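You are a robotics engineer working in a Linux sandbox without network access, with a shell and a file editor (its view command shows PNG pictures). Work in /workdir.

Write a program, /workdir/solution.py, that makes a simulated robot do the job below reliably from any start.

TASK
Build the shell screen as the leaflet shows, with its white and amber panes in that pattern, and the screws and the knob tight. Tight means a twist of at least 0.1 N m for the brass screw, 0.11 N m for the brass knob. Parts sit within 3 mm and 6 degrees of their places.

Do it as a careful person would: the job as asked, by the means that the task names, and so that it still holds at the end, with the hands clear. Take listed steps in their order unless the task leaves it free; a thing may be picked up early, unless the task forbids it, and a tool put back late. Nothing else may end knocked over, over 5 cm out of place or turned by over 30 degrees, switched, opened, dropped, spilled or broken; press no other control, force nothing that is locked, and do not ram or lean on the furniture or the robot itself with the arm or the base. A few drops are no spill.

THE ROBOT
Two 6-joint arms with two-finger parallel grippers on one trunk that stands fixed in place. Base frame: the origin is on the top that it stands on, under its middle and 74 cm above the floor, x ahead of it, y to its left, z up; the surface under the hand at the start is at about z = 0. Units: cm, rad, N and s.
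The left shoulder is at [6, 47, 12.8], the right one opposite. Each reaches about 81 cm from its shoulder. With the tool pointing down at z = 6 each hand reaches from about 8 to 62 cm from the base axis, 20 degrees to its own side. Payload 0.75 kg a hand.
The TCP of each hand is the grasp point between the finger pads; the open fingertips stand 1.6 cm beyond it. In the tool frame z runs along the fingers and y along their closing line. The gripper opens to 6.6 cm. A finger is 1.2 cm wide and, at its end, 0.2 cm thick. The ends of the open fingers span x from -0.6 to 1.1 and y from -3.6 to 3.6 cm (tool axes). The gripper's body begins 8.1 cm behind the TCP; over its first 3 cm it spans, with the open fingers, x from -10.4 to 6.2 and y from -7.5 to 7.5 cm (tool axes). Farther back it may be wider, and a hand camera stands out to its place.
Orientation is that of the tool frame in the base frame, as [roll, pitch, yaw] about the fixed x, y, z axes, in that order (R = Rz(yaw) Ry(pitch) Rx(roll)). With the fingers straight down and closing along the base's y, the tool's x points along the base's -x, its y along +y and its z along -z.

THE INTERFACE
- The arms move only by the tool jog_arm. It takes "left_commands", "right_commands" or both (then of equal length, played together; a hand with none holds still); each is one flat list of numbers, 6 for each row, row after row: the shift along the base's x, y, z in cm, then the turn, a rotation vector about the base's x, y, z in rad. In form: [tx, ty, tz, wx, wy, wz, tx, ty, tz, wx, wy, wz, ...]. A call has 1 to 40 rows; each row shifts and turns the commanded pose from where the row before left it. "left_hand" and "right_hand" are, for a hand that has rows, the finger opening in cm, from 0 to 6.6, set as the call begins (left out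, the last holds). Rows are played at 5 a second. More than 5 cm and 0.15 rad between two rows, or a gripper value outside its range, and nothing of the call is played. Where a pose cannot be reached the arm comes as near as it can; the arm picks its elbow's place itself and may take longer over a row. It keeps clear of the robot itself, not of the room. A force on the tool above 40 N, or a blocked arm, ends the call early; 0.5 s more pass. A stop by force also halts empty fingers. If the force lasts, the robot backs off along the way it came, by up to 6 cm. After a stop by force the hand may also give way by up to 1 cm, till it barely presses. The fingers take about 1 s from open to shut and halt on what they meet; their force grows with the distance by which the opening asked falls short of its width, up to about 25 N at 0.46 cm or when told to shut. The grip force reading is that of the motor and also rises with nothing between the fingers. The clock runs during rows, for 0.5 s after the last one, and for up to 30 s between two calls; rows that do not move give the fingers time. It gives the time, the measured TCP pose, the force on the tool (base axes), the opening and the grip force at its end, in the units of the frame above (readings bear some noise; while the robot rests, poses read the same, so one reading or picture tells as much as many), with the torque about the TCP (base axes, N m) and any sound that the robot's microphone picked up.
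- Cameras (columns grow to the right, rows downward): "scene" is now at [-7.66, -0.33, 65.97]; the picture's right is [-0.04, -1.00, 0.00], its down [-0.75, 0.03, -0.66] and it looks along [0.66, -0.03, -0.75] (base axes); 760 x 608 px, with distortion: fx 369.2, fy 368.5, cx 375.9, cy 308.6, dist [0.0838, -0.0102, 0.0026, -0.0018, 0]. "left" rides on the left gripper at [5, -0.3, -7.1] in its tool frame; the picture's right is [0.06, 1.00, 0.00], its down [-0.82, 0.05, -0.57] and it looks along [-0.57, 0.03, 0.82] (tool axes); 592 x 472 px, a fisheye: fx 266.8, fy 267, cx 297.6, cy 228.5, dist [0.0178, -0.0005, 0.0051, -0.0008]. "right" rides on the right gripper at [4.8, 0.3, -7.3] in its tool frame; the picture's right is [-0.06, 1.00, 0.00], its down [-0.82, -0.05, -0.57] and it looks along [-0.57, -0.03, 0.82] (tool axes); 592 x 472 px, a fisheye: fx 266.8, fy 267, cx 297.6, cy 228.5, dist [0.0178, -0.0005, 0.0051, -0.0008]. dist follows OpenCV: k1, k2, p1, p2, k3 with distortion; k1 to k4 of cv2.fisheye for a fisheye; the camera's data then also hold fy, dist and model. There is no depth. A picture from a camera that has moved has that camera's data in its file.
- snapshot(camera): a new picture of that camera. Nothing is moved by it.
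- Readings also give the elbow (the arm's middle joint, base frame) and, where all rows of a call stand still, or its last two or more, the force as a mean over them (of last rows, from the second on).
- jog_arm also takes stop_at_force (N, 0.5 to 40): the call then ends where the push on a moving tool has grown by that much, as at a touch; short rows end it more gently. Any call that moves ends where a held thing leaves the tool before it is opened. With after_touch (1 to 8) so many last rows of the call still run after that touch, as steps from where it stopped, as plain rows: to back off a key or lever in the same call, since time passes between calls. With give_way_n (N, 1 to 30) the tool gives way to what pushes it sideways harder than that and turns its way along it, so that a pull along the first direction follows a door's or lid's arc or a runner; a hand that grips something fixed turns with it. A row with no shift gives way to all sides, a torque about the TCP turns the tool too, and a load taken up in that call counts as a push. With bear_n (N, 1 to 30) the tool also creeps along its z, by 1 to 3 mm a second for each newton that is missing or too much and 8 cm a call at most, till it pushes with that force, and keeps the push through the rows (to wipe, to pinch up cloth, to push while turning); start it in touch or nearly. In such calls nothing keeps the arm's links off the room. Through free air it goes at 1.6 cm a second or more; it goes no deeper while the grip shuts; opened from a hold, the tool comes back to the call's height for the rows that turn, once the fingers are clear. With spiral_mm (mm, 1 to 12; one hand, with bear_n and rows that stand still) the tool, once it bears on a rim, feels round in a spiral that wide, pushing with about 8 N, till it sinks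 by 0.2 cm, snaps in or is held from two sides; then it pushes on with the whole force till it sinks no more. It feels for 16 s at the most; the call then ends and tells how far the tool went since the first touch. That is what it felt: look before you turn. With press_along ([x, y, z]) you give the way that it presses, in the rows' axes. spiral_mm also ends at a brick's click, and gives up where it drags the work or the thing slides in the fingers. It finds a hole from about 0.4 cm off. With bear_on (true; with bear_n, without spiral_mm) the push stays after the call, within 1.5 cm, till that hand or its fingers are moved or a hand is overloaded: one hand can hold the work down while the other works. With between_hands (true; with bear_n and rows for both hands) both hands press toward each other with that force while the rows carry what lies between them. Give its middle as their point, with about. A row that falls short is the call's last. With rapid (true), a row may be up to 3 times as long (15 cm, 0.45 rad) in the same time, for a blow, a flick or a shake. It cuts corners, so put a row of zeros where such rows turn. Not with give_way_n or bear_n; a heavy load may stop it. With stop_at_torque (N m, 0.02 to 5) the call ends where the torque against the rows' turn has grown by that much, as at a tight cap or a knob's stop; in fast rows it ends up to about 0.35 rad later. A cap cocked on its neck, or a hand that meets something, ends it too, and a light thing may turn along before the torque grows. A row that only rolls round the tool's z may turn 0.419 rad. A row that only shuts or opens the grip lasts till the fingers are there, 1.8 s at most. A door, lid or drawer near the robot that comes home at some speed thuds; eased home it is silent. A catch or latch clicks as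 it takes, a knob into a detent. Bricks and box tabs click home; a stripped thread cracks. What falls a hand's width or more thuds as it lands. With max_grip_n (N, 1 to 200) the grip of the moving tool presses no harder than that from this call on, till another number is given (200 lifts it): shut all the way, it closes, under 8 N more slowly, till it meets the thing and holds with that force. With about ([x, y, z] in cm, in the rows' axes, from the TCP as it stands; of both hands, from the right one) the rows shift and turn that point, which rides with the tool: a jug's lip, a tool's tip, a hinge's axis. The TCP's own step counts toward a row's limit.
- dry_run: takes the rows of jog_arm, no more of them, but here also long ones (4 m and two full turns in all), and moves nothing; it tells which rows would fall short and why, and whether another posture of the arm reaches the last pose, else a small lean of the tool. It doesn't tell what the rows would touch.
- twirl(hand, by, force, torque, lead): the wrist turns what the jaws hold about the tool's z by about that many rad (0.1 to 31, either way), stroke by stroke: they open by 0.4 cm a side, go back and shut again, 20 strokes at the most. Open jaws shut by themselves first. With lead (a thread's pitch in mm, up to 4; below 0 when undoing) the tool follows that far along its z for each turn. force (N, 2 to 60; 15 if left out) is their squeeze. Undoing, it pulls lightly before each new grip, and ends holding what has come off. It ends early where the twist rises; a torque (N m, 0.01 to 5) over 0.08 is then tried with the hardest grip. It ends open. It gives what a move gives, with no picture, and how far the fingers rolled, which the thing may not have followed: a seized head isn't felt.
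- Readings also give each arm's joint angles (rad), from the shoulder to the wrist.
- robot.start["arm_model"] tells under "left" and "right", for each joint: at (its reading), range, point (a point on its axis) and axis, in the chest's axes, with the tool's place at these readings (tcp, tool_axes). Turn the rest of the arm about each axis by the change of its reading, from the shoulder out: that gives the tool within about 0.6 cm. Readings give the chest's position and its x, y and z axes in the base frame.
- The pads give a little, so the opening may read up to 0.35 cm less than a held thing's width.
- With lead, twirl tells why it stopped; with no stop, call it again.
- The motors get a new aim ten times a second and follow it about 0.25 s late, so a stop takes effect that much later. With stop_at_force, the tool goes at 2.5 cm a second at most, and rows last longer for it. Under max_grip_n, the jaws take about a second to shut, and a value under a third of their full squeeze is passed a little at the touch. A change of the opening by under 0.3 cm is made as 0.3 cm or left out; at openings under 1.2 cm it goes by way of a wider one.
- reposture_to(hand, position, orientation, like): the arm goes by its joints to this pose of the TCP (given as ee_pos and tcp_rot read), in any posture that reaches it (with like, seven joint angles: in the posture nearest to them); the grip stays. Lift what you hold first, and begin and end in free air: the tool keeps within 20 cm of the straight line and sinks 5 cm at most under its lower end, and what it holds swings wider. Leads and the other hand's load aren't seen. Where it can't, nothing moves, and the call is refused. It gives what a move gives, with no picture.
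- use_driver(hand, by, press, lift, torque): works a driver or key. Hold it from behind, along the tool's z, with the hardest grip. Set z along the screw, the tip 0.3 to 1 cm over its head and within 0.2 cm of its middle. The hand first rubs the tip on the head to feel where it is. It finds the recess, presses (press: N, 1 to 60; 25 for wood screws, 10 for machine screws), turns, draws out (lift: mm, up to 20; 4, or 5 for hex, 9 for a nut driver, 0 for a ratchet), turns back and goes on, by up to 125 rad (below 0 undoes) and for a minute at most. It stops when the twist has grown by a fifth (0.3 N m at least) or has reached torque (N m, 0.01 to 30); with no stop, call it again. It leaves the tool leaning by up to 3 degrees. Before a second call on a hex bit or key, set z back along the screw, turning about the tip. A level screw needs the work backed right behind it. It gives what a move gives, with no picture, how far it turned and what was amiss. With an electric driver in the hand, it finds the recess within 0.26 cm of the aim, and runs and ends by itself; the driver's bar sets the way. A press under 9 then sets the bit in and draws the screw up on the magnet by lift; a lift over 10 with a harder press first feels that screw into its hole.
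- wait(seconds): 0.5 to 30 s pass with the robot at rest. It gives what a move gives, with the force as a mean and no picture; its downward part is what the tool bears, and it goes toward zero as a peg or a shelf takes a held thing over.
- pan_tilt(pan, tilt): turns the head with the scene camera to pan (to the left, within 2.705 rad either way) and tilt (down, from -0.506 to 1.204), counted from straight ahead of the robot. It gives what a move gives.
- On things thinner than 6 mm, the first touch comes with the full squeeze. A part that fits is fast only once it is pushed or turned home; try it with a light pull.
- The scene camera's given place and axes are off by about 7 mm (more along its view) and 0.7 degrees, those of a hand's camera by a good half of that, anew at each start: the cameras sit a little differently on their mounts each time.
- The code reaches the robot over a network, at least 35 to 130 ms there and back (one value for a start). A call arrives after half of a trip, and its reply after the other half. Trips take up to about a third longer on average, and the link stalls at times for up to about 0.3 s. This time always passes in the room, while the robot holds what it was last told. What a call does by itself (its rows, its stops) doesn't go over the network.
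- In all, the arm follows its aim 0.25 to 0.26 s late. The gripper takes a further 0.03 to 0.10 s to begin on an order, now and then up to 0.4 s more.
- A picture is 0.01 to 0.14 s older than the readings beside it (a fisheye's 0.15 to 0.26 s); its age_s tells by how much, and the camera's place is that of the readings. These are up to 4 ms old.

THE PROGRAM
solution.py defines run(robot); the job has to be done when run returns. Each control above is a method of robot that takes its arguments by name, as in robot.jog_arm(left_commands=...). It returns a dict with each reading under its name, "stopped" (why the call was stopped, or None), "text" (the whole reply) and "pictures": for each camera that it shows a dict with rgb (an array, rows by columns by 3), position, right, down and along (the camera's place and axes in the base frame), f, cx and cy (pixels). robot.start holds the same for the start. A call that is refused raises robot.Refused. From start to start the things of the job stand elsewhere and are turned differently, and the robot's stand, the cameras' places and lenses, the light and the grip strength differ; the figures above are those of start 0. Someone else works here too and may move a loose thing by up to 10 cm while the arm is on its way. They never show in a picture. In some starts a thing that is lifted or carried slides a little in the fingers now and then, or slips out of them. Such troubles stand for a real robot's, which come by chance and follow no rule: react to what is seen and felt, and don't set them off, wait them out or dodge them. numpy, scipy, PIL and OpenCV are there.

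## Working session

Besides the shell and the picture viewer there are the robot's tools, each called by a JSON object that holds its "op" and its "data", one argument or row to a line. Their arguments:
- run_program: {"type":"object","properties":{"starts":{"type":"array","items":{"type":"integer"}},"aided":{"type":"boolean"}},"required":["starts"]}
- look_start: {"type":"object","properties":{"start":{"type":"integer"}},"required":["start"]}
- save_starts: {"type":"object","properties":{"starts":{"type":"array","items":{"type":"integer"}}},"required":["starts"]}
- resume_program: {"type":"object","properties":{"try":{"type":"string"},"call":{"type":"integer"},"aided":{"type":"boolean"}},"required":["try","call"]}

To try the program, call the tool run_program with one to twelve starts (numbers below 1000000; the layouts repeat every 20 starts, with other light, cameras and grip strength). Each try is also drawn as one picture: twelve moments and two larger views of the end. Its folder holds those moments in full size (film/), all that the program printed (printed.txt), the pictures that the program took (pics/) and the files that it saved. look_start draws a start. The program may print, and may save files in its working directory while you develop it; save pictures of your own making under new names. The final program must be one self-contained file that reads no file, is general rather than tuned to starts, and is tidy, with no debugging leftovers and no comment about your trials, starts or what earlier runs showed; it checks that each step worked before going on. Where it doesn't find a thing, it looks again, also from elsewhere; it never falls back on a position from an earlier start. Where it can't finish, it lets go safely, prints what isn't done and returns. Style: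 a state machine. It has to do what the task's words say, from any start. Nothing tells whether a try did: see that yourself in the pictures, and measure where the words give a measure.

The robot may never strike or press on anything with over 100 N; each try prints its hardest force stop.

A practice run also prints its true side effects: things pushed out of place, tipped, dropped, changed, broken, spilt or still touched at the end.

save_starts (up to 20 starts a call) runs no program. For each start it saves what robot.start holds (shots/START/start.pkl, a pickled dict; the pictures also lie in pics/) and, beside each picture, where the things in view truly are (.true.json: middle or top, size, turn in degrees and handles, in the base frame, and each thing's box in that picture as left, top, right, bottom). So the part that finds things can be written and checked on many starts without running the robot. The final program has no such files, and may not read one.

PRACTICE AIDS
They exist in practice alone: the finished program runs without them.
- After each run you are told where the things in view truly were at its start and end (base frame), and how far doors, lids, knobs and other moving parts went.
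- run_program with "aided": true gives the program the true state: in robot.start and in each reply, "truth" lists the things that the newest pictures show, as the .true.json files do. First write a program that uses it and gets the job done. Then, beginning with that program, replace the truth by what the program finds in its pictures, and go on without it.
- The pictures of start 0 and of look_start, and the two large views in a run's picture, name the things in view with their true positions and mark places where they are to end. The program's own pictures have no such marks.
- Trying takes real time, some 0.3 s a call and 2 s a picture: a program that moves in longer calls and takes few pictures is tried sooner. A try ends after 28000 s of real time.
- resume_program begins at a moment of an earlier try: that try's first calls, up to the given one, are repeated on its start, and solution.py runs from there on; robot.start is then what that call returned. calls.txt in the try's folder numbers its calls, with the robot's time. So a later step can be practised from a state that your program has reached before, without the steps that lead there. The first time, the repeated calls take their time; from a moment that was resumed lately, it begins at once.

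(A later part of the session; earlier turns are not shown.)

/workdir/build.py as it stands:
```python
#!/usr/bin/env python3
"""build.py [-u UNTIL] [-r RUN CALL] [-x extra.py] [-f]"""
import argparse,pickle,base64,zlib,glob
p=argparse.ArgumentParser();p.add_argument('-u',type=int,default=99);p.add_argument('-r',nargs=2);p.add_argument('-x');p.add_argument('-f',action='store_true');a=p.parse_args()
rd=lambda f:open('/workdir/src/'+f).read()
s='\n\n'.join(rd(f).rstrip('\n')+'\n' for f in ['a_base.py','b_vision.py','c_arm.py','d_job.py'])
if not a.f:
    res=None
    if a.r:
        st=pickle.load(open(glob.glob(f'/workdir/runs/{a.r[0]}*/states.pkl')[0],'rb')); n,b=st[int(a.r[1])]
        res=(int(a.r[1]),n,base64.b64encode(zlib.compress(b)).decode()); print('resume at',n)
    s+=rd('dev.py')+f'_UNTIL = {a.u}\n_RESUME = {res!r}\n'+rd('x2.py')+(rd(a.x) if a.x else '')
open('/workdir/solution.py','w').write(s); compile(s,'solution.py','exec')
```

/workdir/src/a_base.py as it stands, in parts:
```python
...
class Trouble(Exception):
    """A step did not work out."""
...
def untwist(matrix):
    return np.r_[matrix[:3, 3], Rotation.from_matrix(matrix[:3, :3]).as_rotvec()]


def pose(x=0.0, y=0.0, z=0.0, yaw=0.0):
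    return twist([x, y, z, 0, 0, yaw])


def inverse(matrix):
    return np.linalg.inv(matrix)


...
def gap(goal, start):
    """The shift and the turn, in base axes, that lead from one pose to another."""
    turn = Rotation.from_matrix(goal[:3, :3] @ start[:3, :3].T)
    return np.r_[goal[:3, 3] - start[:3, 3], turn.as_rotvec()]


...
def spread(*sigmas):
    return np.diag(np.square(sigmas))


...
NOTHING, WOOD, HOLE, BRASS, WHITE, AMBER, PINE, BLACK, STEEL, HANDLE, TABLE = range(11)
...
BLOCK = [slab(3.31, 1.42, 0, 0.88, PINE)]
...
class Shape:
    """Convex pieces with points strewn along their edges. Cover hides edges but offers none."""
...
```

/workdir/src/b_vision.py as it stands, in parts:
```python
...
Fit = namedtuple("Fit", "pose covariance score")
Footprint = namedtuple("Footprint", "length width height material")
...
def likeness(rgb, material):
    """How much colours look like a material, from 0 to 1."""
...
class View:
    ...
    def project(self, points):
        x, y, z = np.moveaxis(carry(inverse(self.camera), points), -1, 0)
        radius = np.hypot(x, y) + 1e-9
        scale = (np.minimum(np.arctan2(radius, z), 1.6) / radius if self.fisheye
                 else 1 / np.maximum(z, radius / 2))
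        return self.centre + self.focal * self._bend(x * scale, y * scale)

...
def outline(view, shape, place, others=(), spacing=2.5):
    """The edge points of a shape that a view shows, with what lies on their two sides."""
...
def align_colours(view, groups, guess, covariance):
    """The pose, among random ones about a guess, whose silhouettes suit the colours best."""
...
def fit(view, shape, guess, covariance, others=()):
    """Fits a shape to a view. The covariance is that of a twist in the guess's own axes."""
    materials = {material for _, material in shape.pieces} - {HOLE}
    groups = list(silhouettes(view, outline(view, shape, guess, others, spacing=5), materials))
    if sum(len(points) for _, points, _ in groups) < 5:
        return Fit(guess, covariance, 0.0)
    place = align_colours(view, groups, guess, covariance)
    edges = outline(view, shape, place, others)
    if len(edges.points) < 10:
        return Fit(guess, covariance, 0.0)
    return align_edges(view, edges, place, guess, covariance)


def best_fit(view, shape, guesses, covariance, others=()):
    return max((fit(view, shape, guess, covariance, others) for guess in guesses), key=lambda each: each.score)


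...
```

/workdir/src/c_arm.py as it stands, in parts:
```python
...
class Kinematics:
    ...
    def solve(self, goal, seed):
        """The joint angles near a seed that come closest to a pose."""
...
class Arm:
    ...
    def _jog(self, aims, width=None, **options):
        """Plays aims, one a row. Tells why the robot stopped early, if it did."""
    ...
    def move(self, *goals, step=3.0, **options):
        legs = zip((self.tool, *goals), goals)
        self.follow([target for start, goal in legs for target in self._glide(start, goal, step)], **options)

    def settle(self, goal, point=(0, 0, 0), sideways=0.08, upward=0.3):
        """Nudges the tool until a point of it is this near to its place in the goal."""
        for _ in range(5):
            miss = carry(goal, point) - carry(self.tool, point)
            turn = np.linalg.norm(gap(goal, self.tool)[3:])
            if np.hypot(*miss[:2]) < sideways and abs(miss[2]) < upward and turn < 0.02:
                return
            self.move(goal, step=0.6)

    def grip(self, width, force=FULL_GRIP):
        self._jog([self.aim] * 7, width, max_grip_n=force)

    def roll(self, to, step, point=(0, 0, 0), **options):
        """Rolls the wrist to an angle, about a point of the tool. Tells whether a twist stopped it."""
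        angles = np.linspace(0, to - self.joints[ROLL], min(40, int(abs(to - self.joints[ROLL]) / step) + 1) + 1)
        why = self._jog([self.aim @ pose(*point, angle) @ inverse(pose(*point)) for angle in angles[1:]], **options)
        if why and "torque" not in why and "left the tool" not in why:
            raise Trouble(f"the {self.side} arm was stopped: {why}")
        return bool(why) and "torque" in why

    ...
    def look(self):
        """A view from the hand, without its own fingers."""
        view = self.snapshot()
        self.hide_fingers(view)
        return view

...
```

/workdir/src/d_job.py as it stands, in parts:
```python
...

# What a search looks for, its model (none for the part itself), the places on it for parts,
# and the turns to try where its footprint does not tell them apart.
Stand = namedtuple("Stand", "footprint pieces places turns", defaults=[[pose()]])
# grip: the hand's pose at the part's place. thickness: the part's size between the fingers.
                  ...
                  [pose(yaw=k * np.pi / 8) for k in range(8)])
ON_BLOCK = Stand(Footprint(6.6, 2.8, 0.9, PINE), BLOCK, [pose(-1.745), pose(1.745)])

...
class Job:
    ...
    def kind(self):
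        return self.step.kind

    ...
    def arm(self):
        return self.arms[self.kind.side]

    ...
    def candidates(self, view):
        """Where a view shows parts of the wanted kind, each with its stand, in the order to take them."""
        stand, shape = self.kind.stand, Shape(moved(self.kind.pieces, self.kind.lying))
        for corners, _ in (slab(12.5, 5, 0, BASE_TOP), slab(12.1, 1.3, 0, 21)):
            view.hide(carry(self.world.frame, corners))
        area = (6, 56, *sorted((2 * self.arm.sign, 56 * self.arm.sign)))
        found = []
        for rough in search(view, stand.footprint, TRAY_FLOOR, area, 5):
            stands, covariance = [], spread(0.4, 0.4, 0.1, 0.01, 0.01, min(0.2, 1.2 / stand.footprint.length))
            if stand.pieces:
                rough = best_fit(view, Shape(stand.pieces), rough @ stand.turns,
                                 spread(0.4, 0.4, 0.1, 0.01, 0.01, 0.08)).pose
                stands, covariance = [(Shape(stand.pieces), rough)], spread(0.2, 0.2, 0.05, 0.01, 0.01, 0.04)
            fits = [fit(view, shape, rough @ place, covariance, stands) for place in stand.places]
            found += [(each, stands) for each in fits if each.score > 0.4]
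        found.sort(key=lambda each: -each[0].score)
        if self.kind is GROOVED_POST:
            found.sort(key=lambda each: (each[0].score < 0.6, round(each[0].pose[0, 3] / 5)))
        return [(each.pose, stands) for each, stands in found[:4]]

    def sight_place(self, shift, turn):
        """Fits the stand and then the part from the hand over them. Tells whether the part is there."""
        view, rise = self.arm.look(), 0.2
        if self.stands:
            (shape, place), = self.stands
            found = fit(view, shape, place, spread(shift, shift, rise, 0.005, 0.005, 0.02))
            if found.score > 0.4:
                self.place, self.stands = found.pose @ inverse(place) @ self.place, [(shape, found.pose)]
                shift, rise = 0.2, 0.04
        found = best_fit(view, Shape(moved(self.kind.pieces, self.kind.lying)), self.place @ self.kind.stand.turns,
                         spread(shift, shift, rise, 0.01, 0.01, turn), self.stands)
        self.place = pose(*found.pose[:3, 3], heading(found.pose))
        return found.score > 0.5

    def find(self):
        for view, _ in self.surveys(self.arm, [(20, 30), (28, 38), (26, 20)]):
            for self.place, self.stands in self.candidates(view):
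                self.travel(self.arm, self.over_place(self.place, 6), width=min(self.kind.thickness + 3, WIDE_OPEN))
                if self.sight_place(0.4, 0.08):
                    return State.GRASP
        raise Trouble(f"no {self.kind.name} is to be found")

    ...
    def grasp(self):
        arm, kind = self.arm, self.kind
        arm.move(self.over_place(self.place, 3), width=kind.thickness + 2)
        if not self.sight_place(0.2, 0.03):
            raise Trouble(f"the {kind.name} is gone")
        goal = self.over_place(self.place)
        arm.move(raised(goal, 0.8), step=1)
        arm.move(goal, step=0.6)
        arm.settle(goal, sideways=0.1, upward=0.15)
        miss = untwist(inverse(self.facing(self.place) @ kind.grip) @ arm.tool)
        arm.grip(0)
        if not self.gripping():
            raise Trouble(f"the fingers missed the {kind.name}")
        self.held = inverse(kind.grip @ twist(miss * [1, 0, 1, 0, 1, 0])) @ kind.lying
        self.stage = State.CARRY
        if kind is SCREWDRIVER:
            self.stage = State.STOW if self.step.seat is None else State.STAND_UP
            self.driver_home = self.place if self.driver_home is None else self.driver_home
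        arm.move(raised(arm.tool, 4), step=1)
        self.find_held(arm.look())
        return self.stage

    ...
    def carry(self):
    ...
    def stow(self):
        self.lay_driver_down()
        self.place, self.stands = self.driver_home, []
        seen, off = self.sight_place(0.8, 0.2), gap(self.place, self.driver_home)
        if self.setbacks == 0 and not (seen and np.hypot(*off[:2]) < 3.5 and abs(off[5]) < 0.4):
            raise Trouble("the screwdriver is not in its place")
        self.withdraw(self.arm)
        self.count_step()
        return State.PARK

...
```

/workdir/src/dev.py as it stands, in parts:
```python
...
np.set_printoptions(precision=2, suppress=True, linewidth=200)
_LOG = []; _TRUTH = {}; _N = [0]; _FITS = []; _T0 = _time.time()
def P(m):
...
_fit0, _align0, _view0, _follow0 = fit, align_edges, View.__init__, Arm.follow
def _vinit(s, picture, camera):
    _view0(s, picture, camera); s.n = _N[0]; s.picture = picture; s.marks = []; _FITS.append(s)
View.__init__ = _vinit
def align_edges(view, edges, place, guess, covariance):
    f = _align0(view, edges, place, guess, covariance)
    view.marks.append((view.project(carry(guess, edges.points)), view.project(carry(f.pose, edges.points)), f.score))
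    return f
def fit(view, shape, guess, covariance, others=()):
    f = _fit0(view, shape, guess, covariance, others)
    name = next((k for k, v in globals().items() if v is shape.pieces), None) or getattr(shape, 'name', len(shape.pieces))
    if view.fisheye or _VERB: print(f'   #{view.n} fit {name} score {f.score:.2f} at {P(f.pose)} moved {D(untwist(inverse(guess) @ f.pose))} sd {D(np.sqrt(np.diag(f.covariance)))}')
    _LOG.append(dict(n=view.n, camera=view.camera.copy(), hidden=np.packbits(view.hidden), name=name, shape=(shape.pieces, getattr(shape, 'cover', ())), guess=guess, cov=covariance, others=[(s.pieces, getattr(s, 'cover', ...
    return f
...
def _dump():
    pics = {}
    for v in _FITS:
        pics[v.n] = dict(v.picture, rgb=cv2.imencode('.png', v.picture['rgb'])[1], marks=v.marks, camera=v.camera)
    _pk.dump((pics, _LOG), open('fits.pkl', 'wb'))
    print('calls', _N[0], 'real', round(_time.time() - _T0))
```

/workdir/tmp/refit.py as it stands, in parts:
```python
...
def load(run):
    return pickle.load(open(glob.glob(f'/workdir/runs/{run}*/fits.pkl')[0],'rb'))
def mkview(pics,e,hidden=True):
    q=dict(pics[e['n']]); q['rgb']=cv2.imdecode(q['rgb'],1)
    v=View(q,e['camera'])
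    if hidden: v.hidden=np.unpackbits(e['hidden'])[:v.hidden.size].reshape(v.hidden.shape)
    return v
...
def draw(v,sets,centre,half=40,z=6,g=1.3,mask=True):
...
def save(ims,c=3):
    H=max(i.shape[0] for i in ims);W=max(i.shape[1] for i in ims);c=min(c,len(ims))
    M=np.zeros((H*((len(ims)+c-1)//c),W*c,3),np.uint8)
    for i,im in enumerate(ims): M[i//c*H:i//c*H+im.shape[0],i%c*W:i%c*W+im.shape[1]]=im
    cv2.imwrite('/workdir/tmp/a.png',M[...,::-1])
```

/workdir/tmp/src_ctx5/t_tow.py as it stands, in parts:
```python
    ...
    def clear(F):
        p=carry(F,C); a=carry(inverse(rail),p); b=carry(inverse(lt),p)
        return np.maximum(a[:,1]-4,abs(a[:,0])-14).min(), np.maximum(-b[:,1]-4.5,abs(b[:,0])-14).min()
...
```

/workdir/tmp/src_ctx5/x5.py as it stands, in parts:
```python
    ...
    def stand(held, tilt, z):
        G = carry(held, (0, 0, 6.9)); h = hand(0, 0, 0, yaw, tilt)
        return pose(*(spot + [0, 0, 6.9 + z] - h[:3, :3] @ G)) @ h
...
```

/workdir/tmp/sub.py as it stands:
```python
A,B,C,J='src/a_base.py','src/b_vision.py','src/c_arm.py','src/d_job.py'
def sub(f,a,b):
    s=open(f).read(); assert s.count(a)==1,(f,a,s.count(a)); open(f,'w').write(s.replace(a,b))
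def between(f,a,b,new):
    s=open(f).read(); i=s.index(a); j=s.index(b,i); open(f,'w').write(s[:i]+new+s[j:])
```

```bash
cd /workdir && cp -r src tmp/src_ctx10 && cat > tmp/e1.py <<'EOF'
exec(open('tmp/sub.py').read())
between(B,'''    place = align_colours(view, groups, guess, covariance)
    edges = outline''','def best_fit','''    starts = (align_colours(view, groups, guess, covariance), guess)
    outlines = [(outline(view, shape, start, others), start) for start in starts]
    fits = [align_edges(view, edges, start, guess, covariance) for edges, start in outlines if len(edges.points) >= 10]

    def merit(found):
        off = untwist(inverse(guess) @ found.pose)
        return found.score - 0.01 * off @ np.linalg.solve(covariance, off)

    return max(fits, key=merit, default=Fit(guess, covariance, 0.0))


''')
sub(C,'''        why = self._jog([self.aim @ pose(*point, angle) @ inverse(pose(*point)) for angle in angles[1:]], **options)
''','''        aims = [self.aim @ pose(*point, angle) @ inverse(pose(*point)) for angle in angles[1:]]
        why = self._jog((aims + aims[-1:] * 3)[:40], **options)
''')
sub(C,'''        """Nudges the tool until a point of it is this near to its place in the goal."""
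        for _ in range(5):
            miss = carry(goal, point) - carry(self.tool, point)
            turn = np.linalg.norm(gap(goal, self.tool)[3:])
            if np.hypot(*miss[:2]) < sideways and abs(miss[2]) < upward and turn < 0.02:
                return
            self.move(goal, step=0.6)
''','''        """Nudges the tool until a point of it is this near to its place in the goal."""
        for _ in range(5):
            miss = carry(goal, point) - carry(self.tool, point)
            turn = np.linalg.norm(gap(goal, self.tool)[3:])
            if np.hypot(*miss[:2]) < sideways and abs(miss[2]) < upward and turn < 0.02:
                return
            self.move(goal, step=0.6)
        if (carry(self.tool, point) - carry(goal, point))[2] > upward + 0.2:
            raise Trouble(f"something is under the {self.side} hand")
''')
sub(J,'''# What a search looks for, its model (none for the part itself), the places on it for parts,
# and the turns to try where its footprint does not tell them apart.
Stand = namedtuple("Stand", "footprint pieces places turns", defaults=[[pose()]])''',
'''# What a search looks for, its model (none for the part itself), the places on it for parts, the turns
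# to try where its footprint does not tell them apart, and the least scores of it and a part from afar.
Stand = namedtuple("Stand", "footprint pieces places turns least_score least_part_score", defaults=[[pose()], 0, 0.4])''')
sub(J,'''ON_BLOCK = Stand(Footprint(6.6, 2.8, 0.9, PINE), BLOCK, [pose(-1.745), pose(1.745)])''',
'''ON_BLOCK = Stand(Footprint(6.6, 2.8, 0.9, PINE), BLOCK, [pose(-1.745), pose(1.745)],
                 least_score=0.55, least_part_score=0)''')
between(J,'''            if stand.pieces:
                rough = best_fit''','''        found.sort(key=lambda each: -each[0].score)''','''            if stand.pieces:
                rough, _, score = best_fit(view, Shape(stand.pieces), rough @ stand.turns,
                                           spread(0.4, 0.4, 0.1, 0.01, 0.01, 0.08))
                if score < stand.least_score:
                    continue
                stands, covariance = [(Shape(stand.pieces), rough)], spread(0.2, 0.2, 0.05, 0.01, 0.01, 0.04)
            fits = [fit(view, shape, rough @ place, covariance, stands) for place in stand.places]
            found += [(each, stands) for each in fits if each.score >= stand.least_part_score]
''')
between(J,'''    def sight_place(self, shift, turn):''','''            if found.score > 0.4:
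                self.place, self.stands''','''    def sight_place(self, shift, rise, turn):
        """Fits the stand and then the part from the hand over them. Tells whether the part is there."""
        view = self.arm.look()
        if self.stands:
            (shape, place), = self.stands
            found = fit(view, shape, place, spread(shift, shift, rise, 0.005, 0.005, 0.02))
            if found.score < self.kind.stand.least_score:
                return False
''')
sub(J,'self.sight_place(0.4, 0.08)','self.sight_place(0.4, 0.15, 0.08)')
sub(J,'self.sight_place(0.2, 0.03)','self.sight_place(0.2, 0.08, 0.03)')
sub(J,'self.sight_place(0.8, 0.2)','self.sight_place(0.8, 0.2, 0.2)')
D='src/dev.py'
sub(D,"s.picture = picture; s.marks = []; _FITS.append(s)","s.marks = []; _FITS.append(_Rec(s.n, dict(picture, rgb=cv2.imencode('.png', picture['rgb'])[1]), s.marks, camera))")
sub(D,"def _vinit(","_Rec = namedtuple('_Rec', 'n picture marks camera')\ndef _vinit(")
sub(D,"dict(v.picture, rgb=cv2.imencode('.png', v.picture['rgb'])[1], marks=v.marks, camera=v.camera)","dict(v.picture, marks=v.marks, camera=v.camera)")
sub(D,"view.marks.append((view.project(carry(guess, edges.points)), view.project(carry(f.pose, edges.points)), f.score))","view.marks.append((None, view.project(carry(f.pose, edges.points)).astype(np.float32), f.score)); _LAST.append((f, view.marks[-1]))")
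sub(D,"    f = _fit0(view, shape, guess, covariance, others)\n","    _LAST.clear(); f = _fit0(view, shape, guess, covariance, others)\n    drop = [id(m) for g, m in _LAST if g is not f]; view.marks[:] = [m for m in view.marks if id(m) not in drop]\n")
sub(D,"_LOG = [];","_LAST = []; _LOG = [];")
EOF
python3 tmp/e1.py && ./build.py && cat > tmp/t3.py <<'EOF'
exec(open('tmp/refit.py').read())
import time
run=sys.argv[1]
pics,log=load(run)
cache={}
def sh(p,c):
    k=(len(p),len(c),float(sum(a.sum() for a,_ in p)))
    if k not in cache: cache[k]=Shape(p,c)
    return cache[k]
t=time.time(); cnt=0
for e in log:
    if pics[e['n']]['model']!='fisheye': continue
    v=mkview(pics,e); s=sh(*e['shape']); oth=[(sh(a,b),p) for a,b,p in e['others']]
    f=fit(v,s,e['guess'],e['cov'],oth); cnt+=1
    d=untwist(inverse(e['pose'])@f.pose)
    if np.abs(d[:3]).max()>.06 or abs(f.score-e['score'])>.05:
        print(e['n'],e['name'],'%.2f->%.2f'%(e['score'],f.score),'old',D(untwist(inverse(e['guess'])@e['pose'])),'new',D(untwist(inverse(e['guess'])@f.pose)),flush=True)
print(cnt,time.time()-t)
EOF
(timeout 500 python3 tmp/t3.py 034_start4 > tmp/o4.txt & timeout 500 python3 tmp/t3.py 034_start6 > tmp/o6.txt; wait); cat tmp/o4.txt tmp/o6.txt
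```

```text
54 HOLDER 0.28->0.35 old [-0.22 0.43 -0.02|-0.0 -0.0 -1.4] new [-0.09 0.33 -0.01|-0.0 0.0 -0.5]
56 HOLDER 0.27->0.27 old [-0.21 0.46 0.04|-0.0 -0.0 -2.3] new [-0.07 0.29 -0.02|-0.0 0.0 -0.3]
56 6 0.41->0.47 old [-0.07 -0.05 -0.15|0.1 0.2 -1.9] new [-0.17 -0.01 -0.12|-0.0 0.2 -0.1]
56 6 0.43->0.44 old [0.10 0.07 -0.08|0.1 0.2 1.6] new [0.06 0.14 -0.12|-0.1 -0.0 0.3]
81 6 0.52->0.63 old [-0.06 -0.15 0.14|0.4 -0.1 -2.5] new [-0.03 -0.27 0.20|-0.1 -0.1 -3.1]
83 6 0.57->0.65 old [-0.03 0.06 0.23|-1.0 -0.1 -0.5] new [-0.03 0.07 0.35|-0.9 -0.1 -0.2]
83 6 0.41->0.43 old [0.14 0.02 -0.13|-0.2 0.0 -0.0] new [0.13 0.03 0.08|0.2 -0.1 -0.1]
99 POST 0.64->0.74 old [0.03 -0.07 0.01|-0.3 -0.2 0.1] new [0.00 -0.07 0.01|-0.3 -0.1 0.1]
105 POST 0.85->0.88 old [-0.00 -0.01 0.51|0.1 0.0 -0.0] new [-0.01 -0.00 -0.01|0.1 0.1 -0.0]
148 1 0.93->0.24 old [-0.11 -0.08 0.00|0.1 -0.1 -0.5] new [-0.01 -0.08 0.00|0.1 -0.0 -0.5]
150 1 0.92->0.28 old [-0.02 -0.03 0.00|0.1 0.0 0.3] new [-0.02 -0.03 0.00|0.0 -0.0 0.2]
156 1 0.95->0.30 old [0.00 0.01 0.01|0.2 0.1 0.3] new [0.01 -0.00 -0.00|0.0 -0.1 0.1]
159 1 0.77->0.36 old [0.05 0.02 -0.00|0.1 -0.4 -0.1] new [-0.03 0.01 -0.00|-0.0 0.2 -0.1]
160 1 0.93->0.28 old [0.03 -0.01 -0.15|-0.1 0.1 -0.0] new [0.02 -0.01 -0.11|-0.1 0.0 -0.0]
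164 1 0.70->0.30 old [0.02 0.01 0.02|0.1 -0.1 -0.0] new [0.01 0.01 0.00|0.0 -0.1 -0.1]
165 1 0.96->0.32 old [-0.04 -0.02 -0.03|-0.2 0.3 -0.0] new [-0.02 -0.01 -0.02|-0.1 0.1 0.0]
168 1 0.69->0.28 old [0.07 0.02 0.03|0.1 -0.6 -0.0] new [0.00 0.00 0.01|-0.0 -0.0 -0.0]
169 1 0.89->0.29 old [-0.06 -0.02 -0.02|-0.1 0.2 0.0] new [-0.02 -0.01 -0.02|-0.1 0.1 0.0]
175 1 0.90->0.30 old [0.00 -0.00 -0.05|0.0 0.0 -0.0] new [-0.00 -0.00 -0.03|-0.0 0.0 -0.0]
180 RACK 0.37->0.36 old [0.29 0.08 0.10|-0.0 -0.0 0.2] new [0.06 0.04 0.02|-0.0 -0.0 0.1]
238 BAR 0.55->0.75 old [0.18 0.00 0.15|0.1 0.8 -0.1] new [-0.13 -0.00 0.12|-0.1 0.5 -0.1]
270 BAR 0.63->0.73 old [-0.01 -0.00 0.12|-0.3 0.9 -0.1] new [-0.13 0.00 0.07|-0.2 1.0 -0.1]
304 BAR 0.54->0.79 old [0.04 0.00 0.11|-0.3 0.6 -0.1] new [-0.11 0.01 0.12|-0.1 -0.1 -0.2]
304 BAR 0.63->0.78 old [0.04 -0.03 0.24|-1.8 -0.4 -0.0] new [-0.14 0.00 0.19|-0.2 0.1 -0.3]
311 BAR 0.53->0.83 old [0.10 -0.00 0.07|-0.0 0.7 0.1] new [0.00 0.00 0.04|0.2 -0.2 0.0]
337 1 0.90->0.26 old [0.09 -0.10 0.00|0.1 0.1 -0.6] new [0.00 -0.10 0.00|0.1 -0.0 -0.5]
339 1 0.90->0.27 old [0.05 -0.04 0.00|-0.0 0.1 0.1] new [0.00 -0.03 0.00|0.0 0.0 0.1]
345 1 0.87->0.28 old [0.16 0.02 0.02|0.2 0.5 0.0] new [-0.06 0.01 -0.00|0.1 0.4 0.1]
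348 1 0.69->0.27 old [0.08 0.00 0.03|-0.1 -0.2 0.0] new [0.00 0.00 0.00|-0.0 -0.0 0.0]
349 1 0.94->0.29 old [0.06 -0.01 -0.14|-0.1 -0.1 -0.0] new [0.05 -0.00 -0.11|-0.0 -0.2 -0.0]
359 1 0.77->0.30 old [-0.05 0.03 0.02|0.2 0.5 0.1] new [-0.05 0.01 -0.00|0.1 0.1 0.0]
360 1 0.98->0.29 old [0.01 -0.01 -0.03|-0.1 -0.6 -0.0] new [0.00 -0.00 -0.03|-0.0 0.1 -0.0]
363 1 0.69->0.24 old [0.06 0.01 0.00|0.1 -0.6 -0.1] new [0.01 -0.00 -0.00|-0.0 -0.1 -0.1]
364 1 0.88->0.28 old [-0.05 -0.01 -0.02|-0.1 0.4 0.0] new [-0.03 -0.01 -0.01|-0.0 0.2 0.0]
370 1 0.77->0.29 old [0.00 0.00 0.12|-0.0 0.0 -0.0] new [0.00 -0.00 0.08|-0.0 -0.0 0.0]
383 RACK 0.33->0.33 old [0.43 -0.12 0.11|-0.0 0.0 0.6] new [-0.11 -0.13 0.10|-0.0 0.0 0.6]
385 RACK 0.26->0.30 old [0.20 -0.12 0.04|-0.0 0.0 0.4] new [-0.07 -0.09 0.10|-0.0 -0.0 0.5]
413 RACK 0.32->0.33 old [-0.26 -0.01 0.08|-0.0 0.0 0.1] new [0.02 -0.01 0.08|-0.0 0.0 0.0]
413 1 0.92->0.27 old [0.09 -0.12 0.02|-0.0 0.0 0.3] new [0.05 -0.12 -0.00|0.0 0.0 0.1]
415 RACK 0.29->0.30 old [-0.10 -0.02 0.09|-0.0 0.1 0.0] new [0.00 -0.02 0.09|-0.0 0.0 0.1]
415 1 0.93->0.26 old [-0.03 0.02 0.05|-0.1 -0.0 -0.1] new [-0.02 0.02 0.01|-0.0 -0.0 -0.1]
420 1 0.93->0.34 old [-0.05 -0.01 0.03|-0.1 0.8 0.2] new [0.03 -0.00 0.01|-0.0 -0.0 0.1]
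423 1 0.67->0.33 old [0.05 0.02 0.02|0.3 -0.4 -0.2] new [0.05 0.01 0.00|0.1 -0.4 -0.1]
424 1 0.97->0.29 old [0.05 -0.00 -0.08|-0.0 -0.3 -0.0] new [0.03 0.00 -0.06|0.0 -0.1 -0.0]
426 1 0.74->0.32 old [-0.01 0.00 0.03|-0.0 0.1 -0.1] new [-0.01 0.00 0.01|-0.0 0.0 -0.1]
427 1 0.95->0.31 old [0.00 -0.01 -0.05|-0.1 -0.1 -0.0] new [-0.00 -0.01 -0.04|-0.0 0.0 -0.0]
434 1 0.64->0.29 old [0.08 0.04 0.03|0.3 0.0 -0.0] new [-0.02 0.01 0.00|0.1 0.1 -0.0]
435 1 0.91->0.23 old [-0.04 -0.02 -0.03|-0.1 -0.0 0.0] new [-0.02 -0.02 -0.17|-0.2 0.2 -0.0]
441 1 0.89->0.23 old [-0.00 0.00 -0.01|0.0 -0.1 0.0] new [0.00 0.00 0.03|-0.0 0.0 -0.0]
458 4 0.96->0.98 old [0.02 -0.09 0.01|-0.1 0.2 -0.0] new [-0.07 -0.09 0.03|-0.0 -0.1 0.0]
490 BLOCK 0.70->0.90 old [-0.29 0.09 0.16|-0.0 -0.0 0.8] new [-0.29 0.05 0.20|-0.0 -0.0 0.1]
492 BLOCK 0.81->0.72 old [-0.12 0.45 -0.86|-0.0 0.0 -0.6] new [0.02 -0.02 0.08|-0.1 -0.0 -0.6]
505 SCREW 0.46->0.52 old [0.02 0.01 -0.00|0.2 -0.4 -0.0] new [-0.00 -0.01 0.00|-0.1 0.0 0.0]
302 41.311296224594116
52 6 0.39->0.40 old [-0.05 0.07 0.00|-0.1 0.0 -4.8] new [-0.02 0.16 -0.00|0.2 -0.0 -3.6]
54 6 0.49->0.56 old [-0.02 -0.03 0.01|0.8 0.1 -0.4] new [-0.02 -0.01 0.01|0.6 0.0 1.4]
59 POST 0.88->0.89 old [0.12 -0.11 0.04|-0.4 -0.4 0.1] new [-0.16 -0.12 -0.00|-0.5 0.7 -0.0]
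82 6 0.34->0.34 old [0.15 0.26 -0.00|-0.1 0.2 -3.9] new [0.03 -0.05 0.00|-0.1 0.2 0.5]
84 6 0.34->0.33 old [-0.22 0.32 -0.01|0.3 -0.1 1.5] new [-0.13 -0.00 -0.00|-0.1 0.0 -0.6]
84 6 0.54->0.54 old [-0.05 -0.05 0.00|0.6 0.0 0.8] new [-0.06 -0.14 0.01|0.0 0.1 0.7]
102 POST 0.91->0.96 old [0.06 0.00 -0.01|0.0 -0.0 0.1] new [0.05 0.00 -0.02|0.0 0.0 0.1]
143 1 0.95->0.30 old [0.03 -0.07 -0.00|0.0 0.0 0.1] new [0.01 -0.06 -0.00|0.1 0.0 0.2]
145 1 0.98->0.31 old [-0.01 0.02 -0.00|0.0 0.0 -0.0] new [-0.01 0.01 0.00|-0.0 -0.0 -0.0]
150 1 0.87->0.35 old [0.03 0.00 0.02|0.0 -0.1 0.0] new [0.03 -0.00 0.00|0.0 -0.1 0.0]
153 1 0.85->0.34 old [0.01 -0.01 0.01|-0.1 -0.1 -0.1] new [0.01 -0.00 0.00|-0.0 -0.1 -0.0]
154 1 0.96->0.33 old [0.02 -0.01 -0.03|-0.1 -0.1 -0.0] new [0.01 -0.01 -0.22|-0.1 0.2 -0.0]
159 1 0.89->0.36 old [-0.00 0.02 0.02|0.1 -0.1 0.0] new [-0.00 0.01 0.01|0.0 -0.0 -0.0]
160 1 0.98->0.36 old [0.02 -0.01 -0.02|-0.1 0.1 -0.0] new [0.01 -0.00 -0.02|-0.0 0.0 -0.0]
162 1 0.89->0.41 old [-0.00 0.02 0.01|0.1 -0.2 0.0] new [-0.01 0.01 0.00|-0.0 -0.1 -0.0]
163 1 0.94->0.32 old [-0.00 -0.01 -0.03|-0.0 0.1 -0.0] new [0.00 -0.00 -0.03|-0.0 0.0 -0.0]
169 1 0.89->0.28 old [0.00 -0.00 -0.01|-0.0 -0.1 0.0] new [0.00 -0.00 -0.00|-0.0 -0.0 0.0]
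306 BAR 0.38->0.81 old [0.42 0.00 0.19|0.1 -1.9 0.1] new [0.01 0.00 -0.04|0.1 -0.0 0.0]
327 1 0.94->0.28 old [-0.02 -0.07 -0.00|0.1 -0.0 -0.1] new [-0.00 -0.07 -0.00|0.0 -0.0 -0.1]
329 1 0.92->0.29 old [0.05 0.04 0.00|-0.0 0.1 0.3] new [0.00 0.04 -0.00|-0.0 -0.0 0.2]
335 1 0.99->0.34 old [0.03 -0.01 -0.01|-0.1 0.2 0.0] new [0.02 0.01 0.00|0.2 -0.0 0.0]
338 1 0.80->0.28 old [0.02 -0.00 0.00|-0.0 -0.2 -0.1] new [0.02 0.00 0.00|-0.0 -0.2 -0.1]
339 1 0.91->0.31 old [0.05 -0.01 -0.08|-0.0 -0.1 -0.0] new [0.03 -0.00 -0.07|-0.0 -0.0 -0.0]
347 1 0.93->0.37 old [-0.04 0.01 0.04|0.1 0.1 0.1] new [-0.03 0.01 0.00|0.0 0.0 0.0]
348 1 0.97->0.34 old [0.01 -0.02 -0.04|-0.1 0.1 -0.0] new [0.01 -0.00 -0.03|-0.0 0.0 -0.0]
351 1 0.88->0.35 old [0.00 0.02 0.01|0.1 -0.2 -0.0] new [-0.00 0.01 0.00|0.0 -0.1 -0.0]
352 1 0.96->0.32 old [-0.02 -0.01 -0.03|-0.1 0.3 -0.0] new [-0.01 -0.00 -0.02|-0.0 0.1 -0.0]
356 1 0.86->0.34 old [0.01 -0.00 0.02|-0.1 -0.2 0.0] new [0.01 0.00 0.00|-0.0 -0.1 0.0]
357 1 0.95->0.34 old [-0.01 -0.01 0.04|-0.0 0.1 -0.0] new [-0.01 -0.00 0.03|0.0 0.0 0.0]
359 1 0.96->0.36 old [0.02 0.01 0.02|0.1 -0.3 0.0] new [0.01 0.01 0.00|0.1 -0.1 -0.0]
360 1 0.95->0.31 old [0.02 -0.01 -0.10|-0.1 0.1 -0.0] new [0.01 -0.00 -0.07|-0.0 0.0 -0.0]
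366 1 0.86->0.32 old [0.00 -0.00 0.09|-0.1 0.3 -0.0] new [-0.00 -0.00 0.07|-0.0 0.0 -0.0]
389 1 0.93->0.99 old [-0.00 -0.01 0.02|-0.2 -0.0 -0.0] new [-0.01 -0.02 0.03|-0.1 0.0 0.0]
410 1 0.91->0.31 old [0.14 -0.06 -0.00|0.0 0.1 -0.1] new [-0.01 -0.06 0.00|0.0 -0.0 -0.1]
412 1 0.94->0.29 old [0.05 0.05 -0.00|-0.0 0.0 0.1] new [0.03 0.05 -0.00|-0.0 0.0 0.0]
417 1 0.92->0.39 old [0.19 -0.03 0.00|-0.2 -2.0 -0.0] new [-0.02 -0.01 -0.00|-0.0 0.2 0.1]
420 1 0.71->0.45 old [0.02 -0.01 0.01|-0.1 0.1 -0.1] new [0.18 0.01 0.05|0.0 0.2 -0.1]
421 1 0.94->0.25 old [0.02 -0.01 -0.11|-0.0 1.5 -0.0] new [0.02 0.00 -0.07|0.0 0.4 -0.0]
431 1 0.86->0.39 old [-0.03 0.03 0.01|0.2 0.4 0.1] new [-0.02 0.01 0.01|0.1 0.3 -0.0]
432 1 0.94->0.33 old [0.01 -0.01 -0.06|-0.1 -0.1 -0.0] new [0.00 -0.00 -0.05|-0.0 0.0 -0.0]
438 1 0.79->0.43 old [0.04 0.02 0.00|0.1 -0.2 -0.0] new [-0.01 0.00 0.00|-0.1 -0.1 -0.1]
439 1 0.96->0.29 old [-0.05 -0.01 0.02|-0.1 0.2 0.0] new [-0.02 -0.01 -0.03|-0.1 0.1 -0.0]
445 1 0.87->0.23 old [0.00 -0.00 -0.01|-0.0 -0.0 0.0] new [-0.00 0.00 0.04|0.0 0.0 -0.0]
487 BLOCK 0.17->0.10 old [-1.22 0.56 -0.04|0.0 -0.0 0.2] new [0.05 -0.11 -0.01|0.0 0.0 -0.1]
489 BLOCK 0.10->0.10 old [-0.06 0.60 0.08|0.0 -0.0 0.7] new [-0.03 0.02 -0.02|-0.0 0.0 0.1]
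499 BLOCK 0.69->0.84 old [-0.26 -0.20 0.08|-0.1 0.1 -1.9] new [-0.20 0.07 -0.66|0.0 0.0 -1.9]
514 SCREW 0.37->0.52 old [-0.00 -0.00 0.04|-0.0 -0.0 0.0] new [0.00 -0.00 0.00|-0.0 -0.0 0.0]
523 34 0.32->0.32 old [-0.11 0.24 0.01|0.1 0.0 0.7] new [-0.11 0.06 -0.01|-0.0 0.0 0.0]
531 34 0.29->0.29 old [-0.14 0.16 0.01|0.1 -0.0 0.7] new [-0.13 0.01 -0.00|0.0 0.0 0.0]
539 34 0.32->0.31 old [-0.09 0.28 0.02|0.1 0.1 1.0] new [-0.09 0.05 0.00|0.0 -0.0 0.2]
582 34 0.86->0.32 old [-0.09 -0.54 -0.01|-0.0 0.0 -2.6] new [-0.02 -0.09 -0.00|-0.1 -0.1 -0.1]
601 SCREW 0.72->0.89 old [0.13 0.06 -0.04|1.4 -2.3 -0.0] new [0.14 0.05 -0.06|0.4 -2.7 -0.0]
608 SCREW 0.51->0.70 old [-0.00 0.00 -0.00|0.0 0.0 -0.0] new [-0.00 -0.00 0.02|-0.0 0.0 0.0]
634 34 0.32->0.28 old [-0.28 -0.23 -0.03|-0.1 -0.0 1.2] new [-0.07 -0.13 0.02|-0.0 0.1 0.9]
641 34 0.30->0.27 old [-0.25 -0.24 -0.04|-0.2 -0.0 0.9] new [-0.16 -0.12 0.01|-0.0 0.1 0.6]
648 34 0.73->0.39 old [-0.06 -0.53 -0.03|-0.3 -0.1 3.4] new [-0.00 -0.27 -0.03|-0.3 0.3 1.6]
713 34 0.76->0.46 old [-0.08 -0.46 0.00|-0.0 -0.2 3.1] new [-0.15 -0.26 -0.02|-0.0 -0.1 1.7]
361 49.569485664367676
```

```bash
cd /workdir && sed -i 's/float(sum(a.sum() for a,_ in p)))/float(sum(a.sum()+m for a,m in p)))/' tmp/t3.py && cat > tmp/t4.py <<'EOF'
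exec(open('tmp/refit.py').read())
ims=[]
for run,n in (('034_start6',499),('034_start4',492),('034_start4',490)):
    pics,log=load(run)
    e=[e for e in log if e['n']==n and e['name']=='BLOCK'][0]
    v=mkview(pics,e); s=Shape(BLOCK)
    f=fit(v,s,e['guess'],e['cov'])
    c=v.project(carry(e['pose'],[0,0,.5]))
    print(run,n,e['guess'][:3,3],np.sqrt(np.diag(e['cov'])),e['pose'][:3,3],f.pose[:3,3])
    for p in (e['pose'],f.pose):
        o=outline(v,s,p); ims.append(draw(v,[(v.project(carry(p,o.points)),(0,255,0))],c,100,3,1.2,False))
    v.rgb=np.repeat(255*likeness(v.rgb,PINE)[...,None],3,2); ims.append(draw(v,[],c,100,3,1,False))
save(ims,3)
EOF
python3 tmp/t4.py
```

```text
034_start6 499 [ 43.8  -37.8    0.41] [0.4  0.4  0.2  0.01 0.01 0.02] [ 43.58 -37.55   0.49] [ 43.86 -37.6   -0.26]
034_start4 492 [ 43.19 -40.15   0.56] [0.2  0.2  0.2  0.01 0.01 0.02] [ 43.63 -40.    -0.31] [ 43.17 -40.17   0.64]
034_start4 490 [ 43.12 -40.45   0.4 ] [0.4  0.4  0.2  0.01 0.01 0.02] [ 43.19 -40.15   0.56] [ 43.15 -40.16   0.6 ]
```

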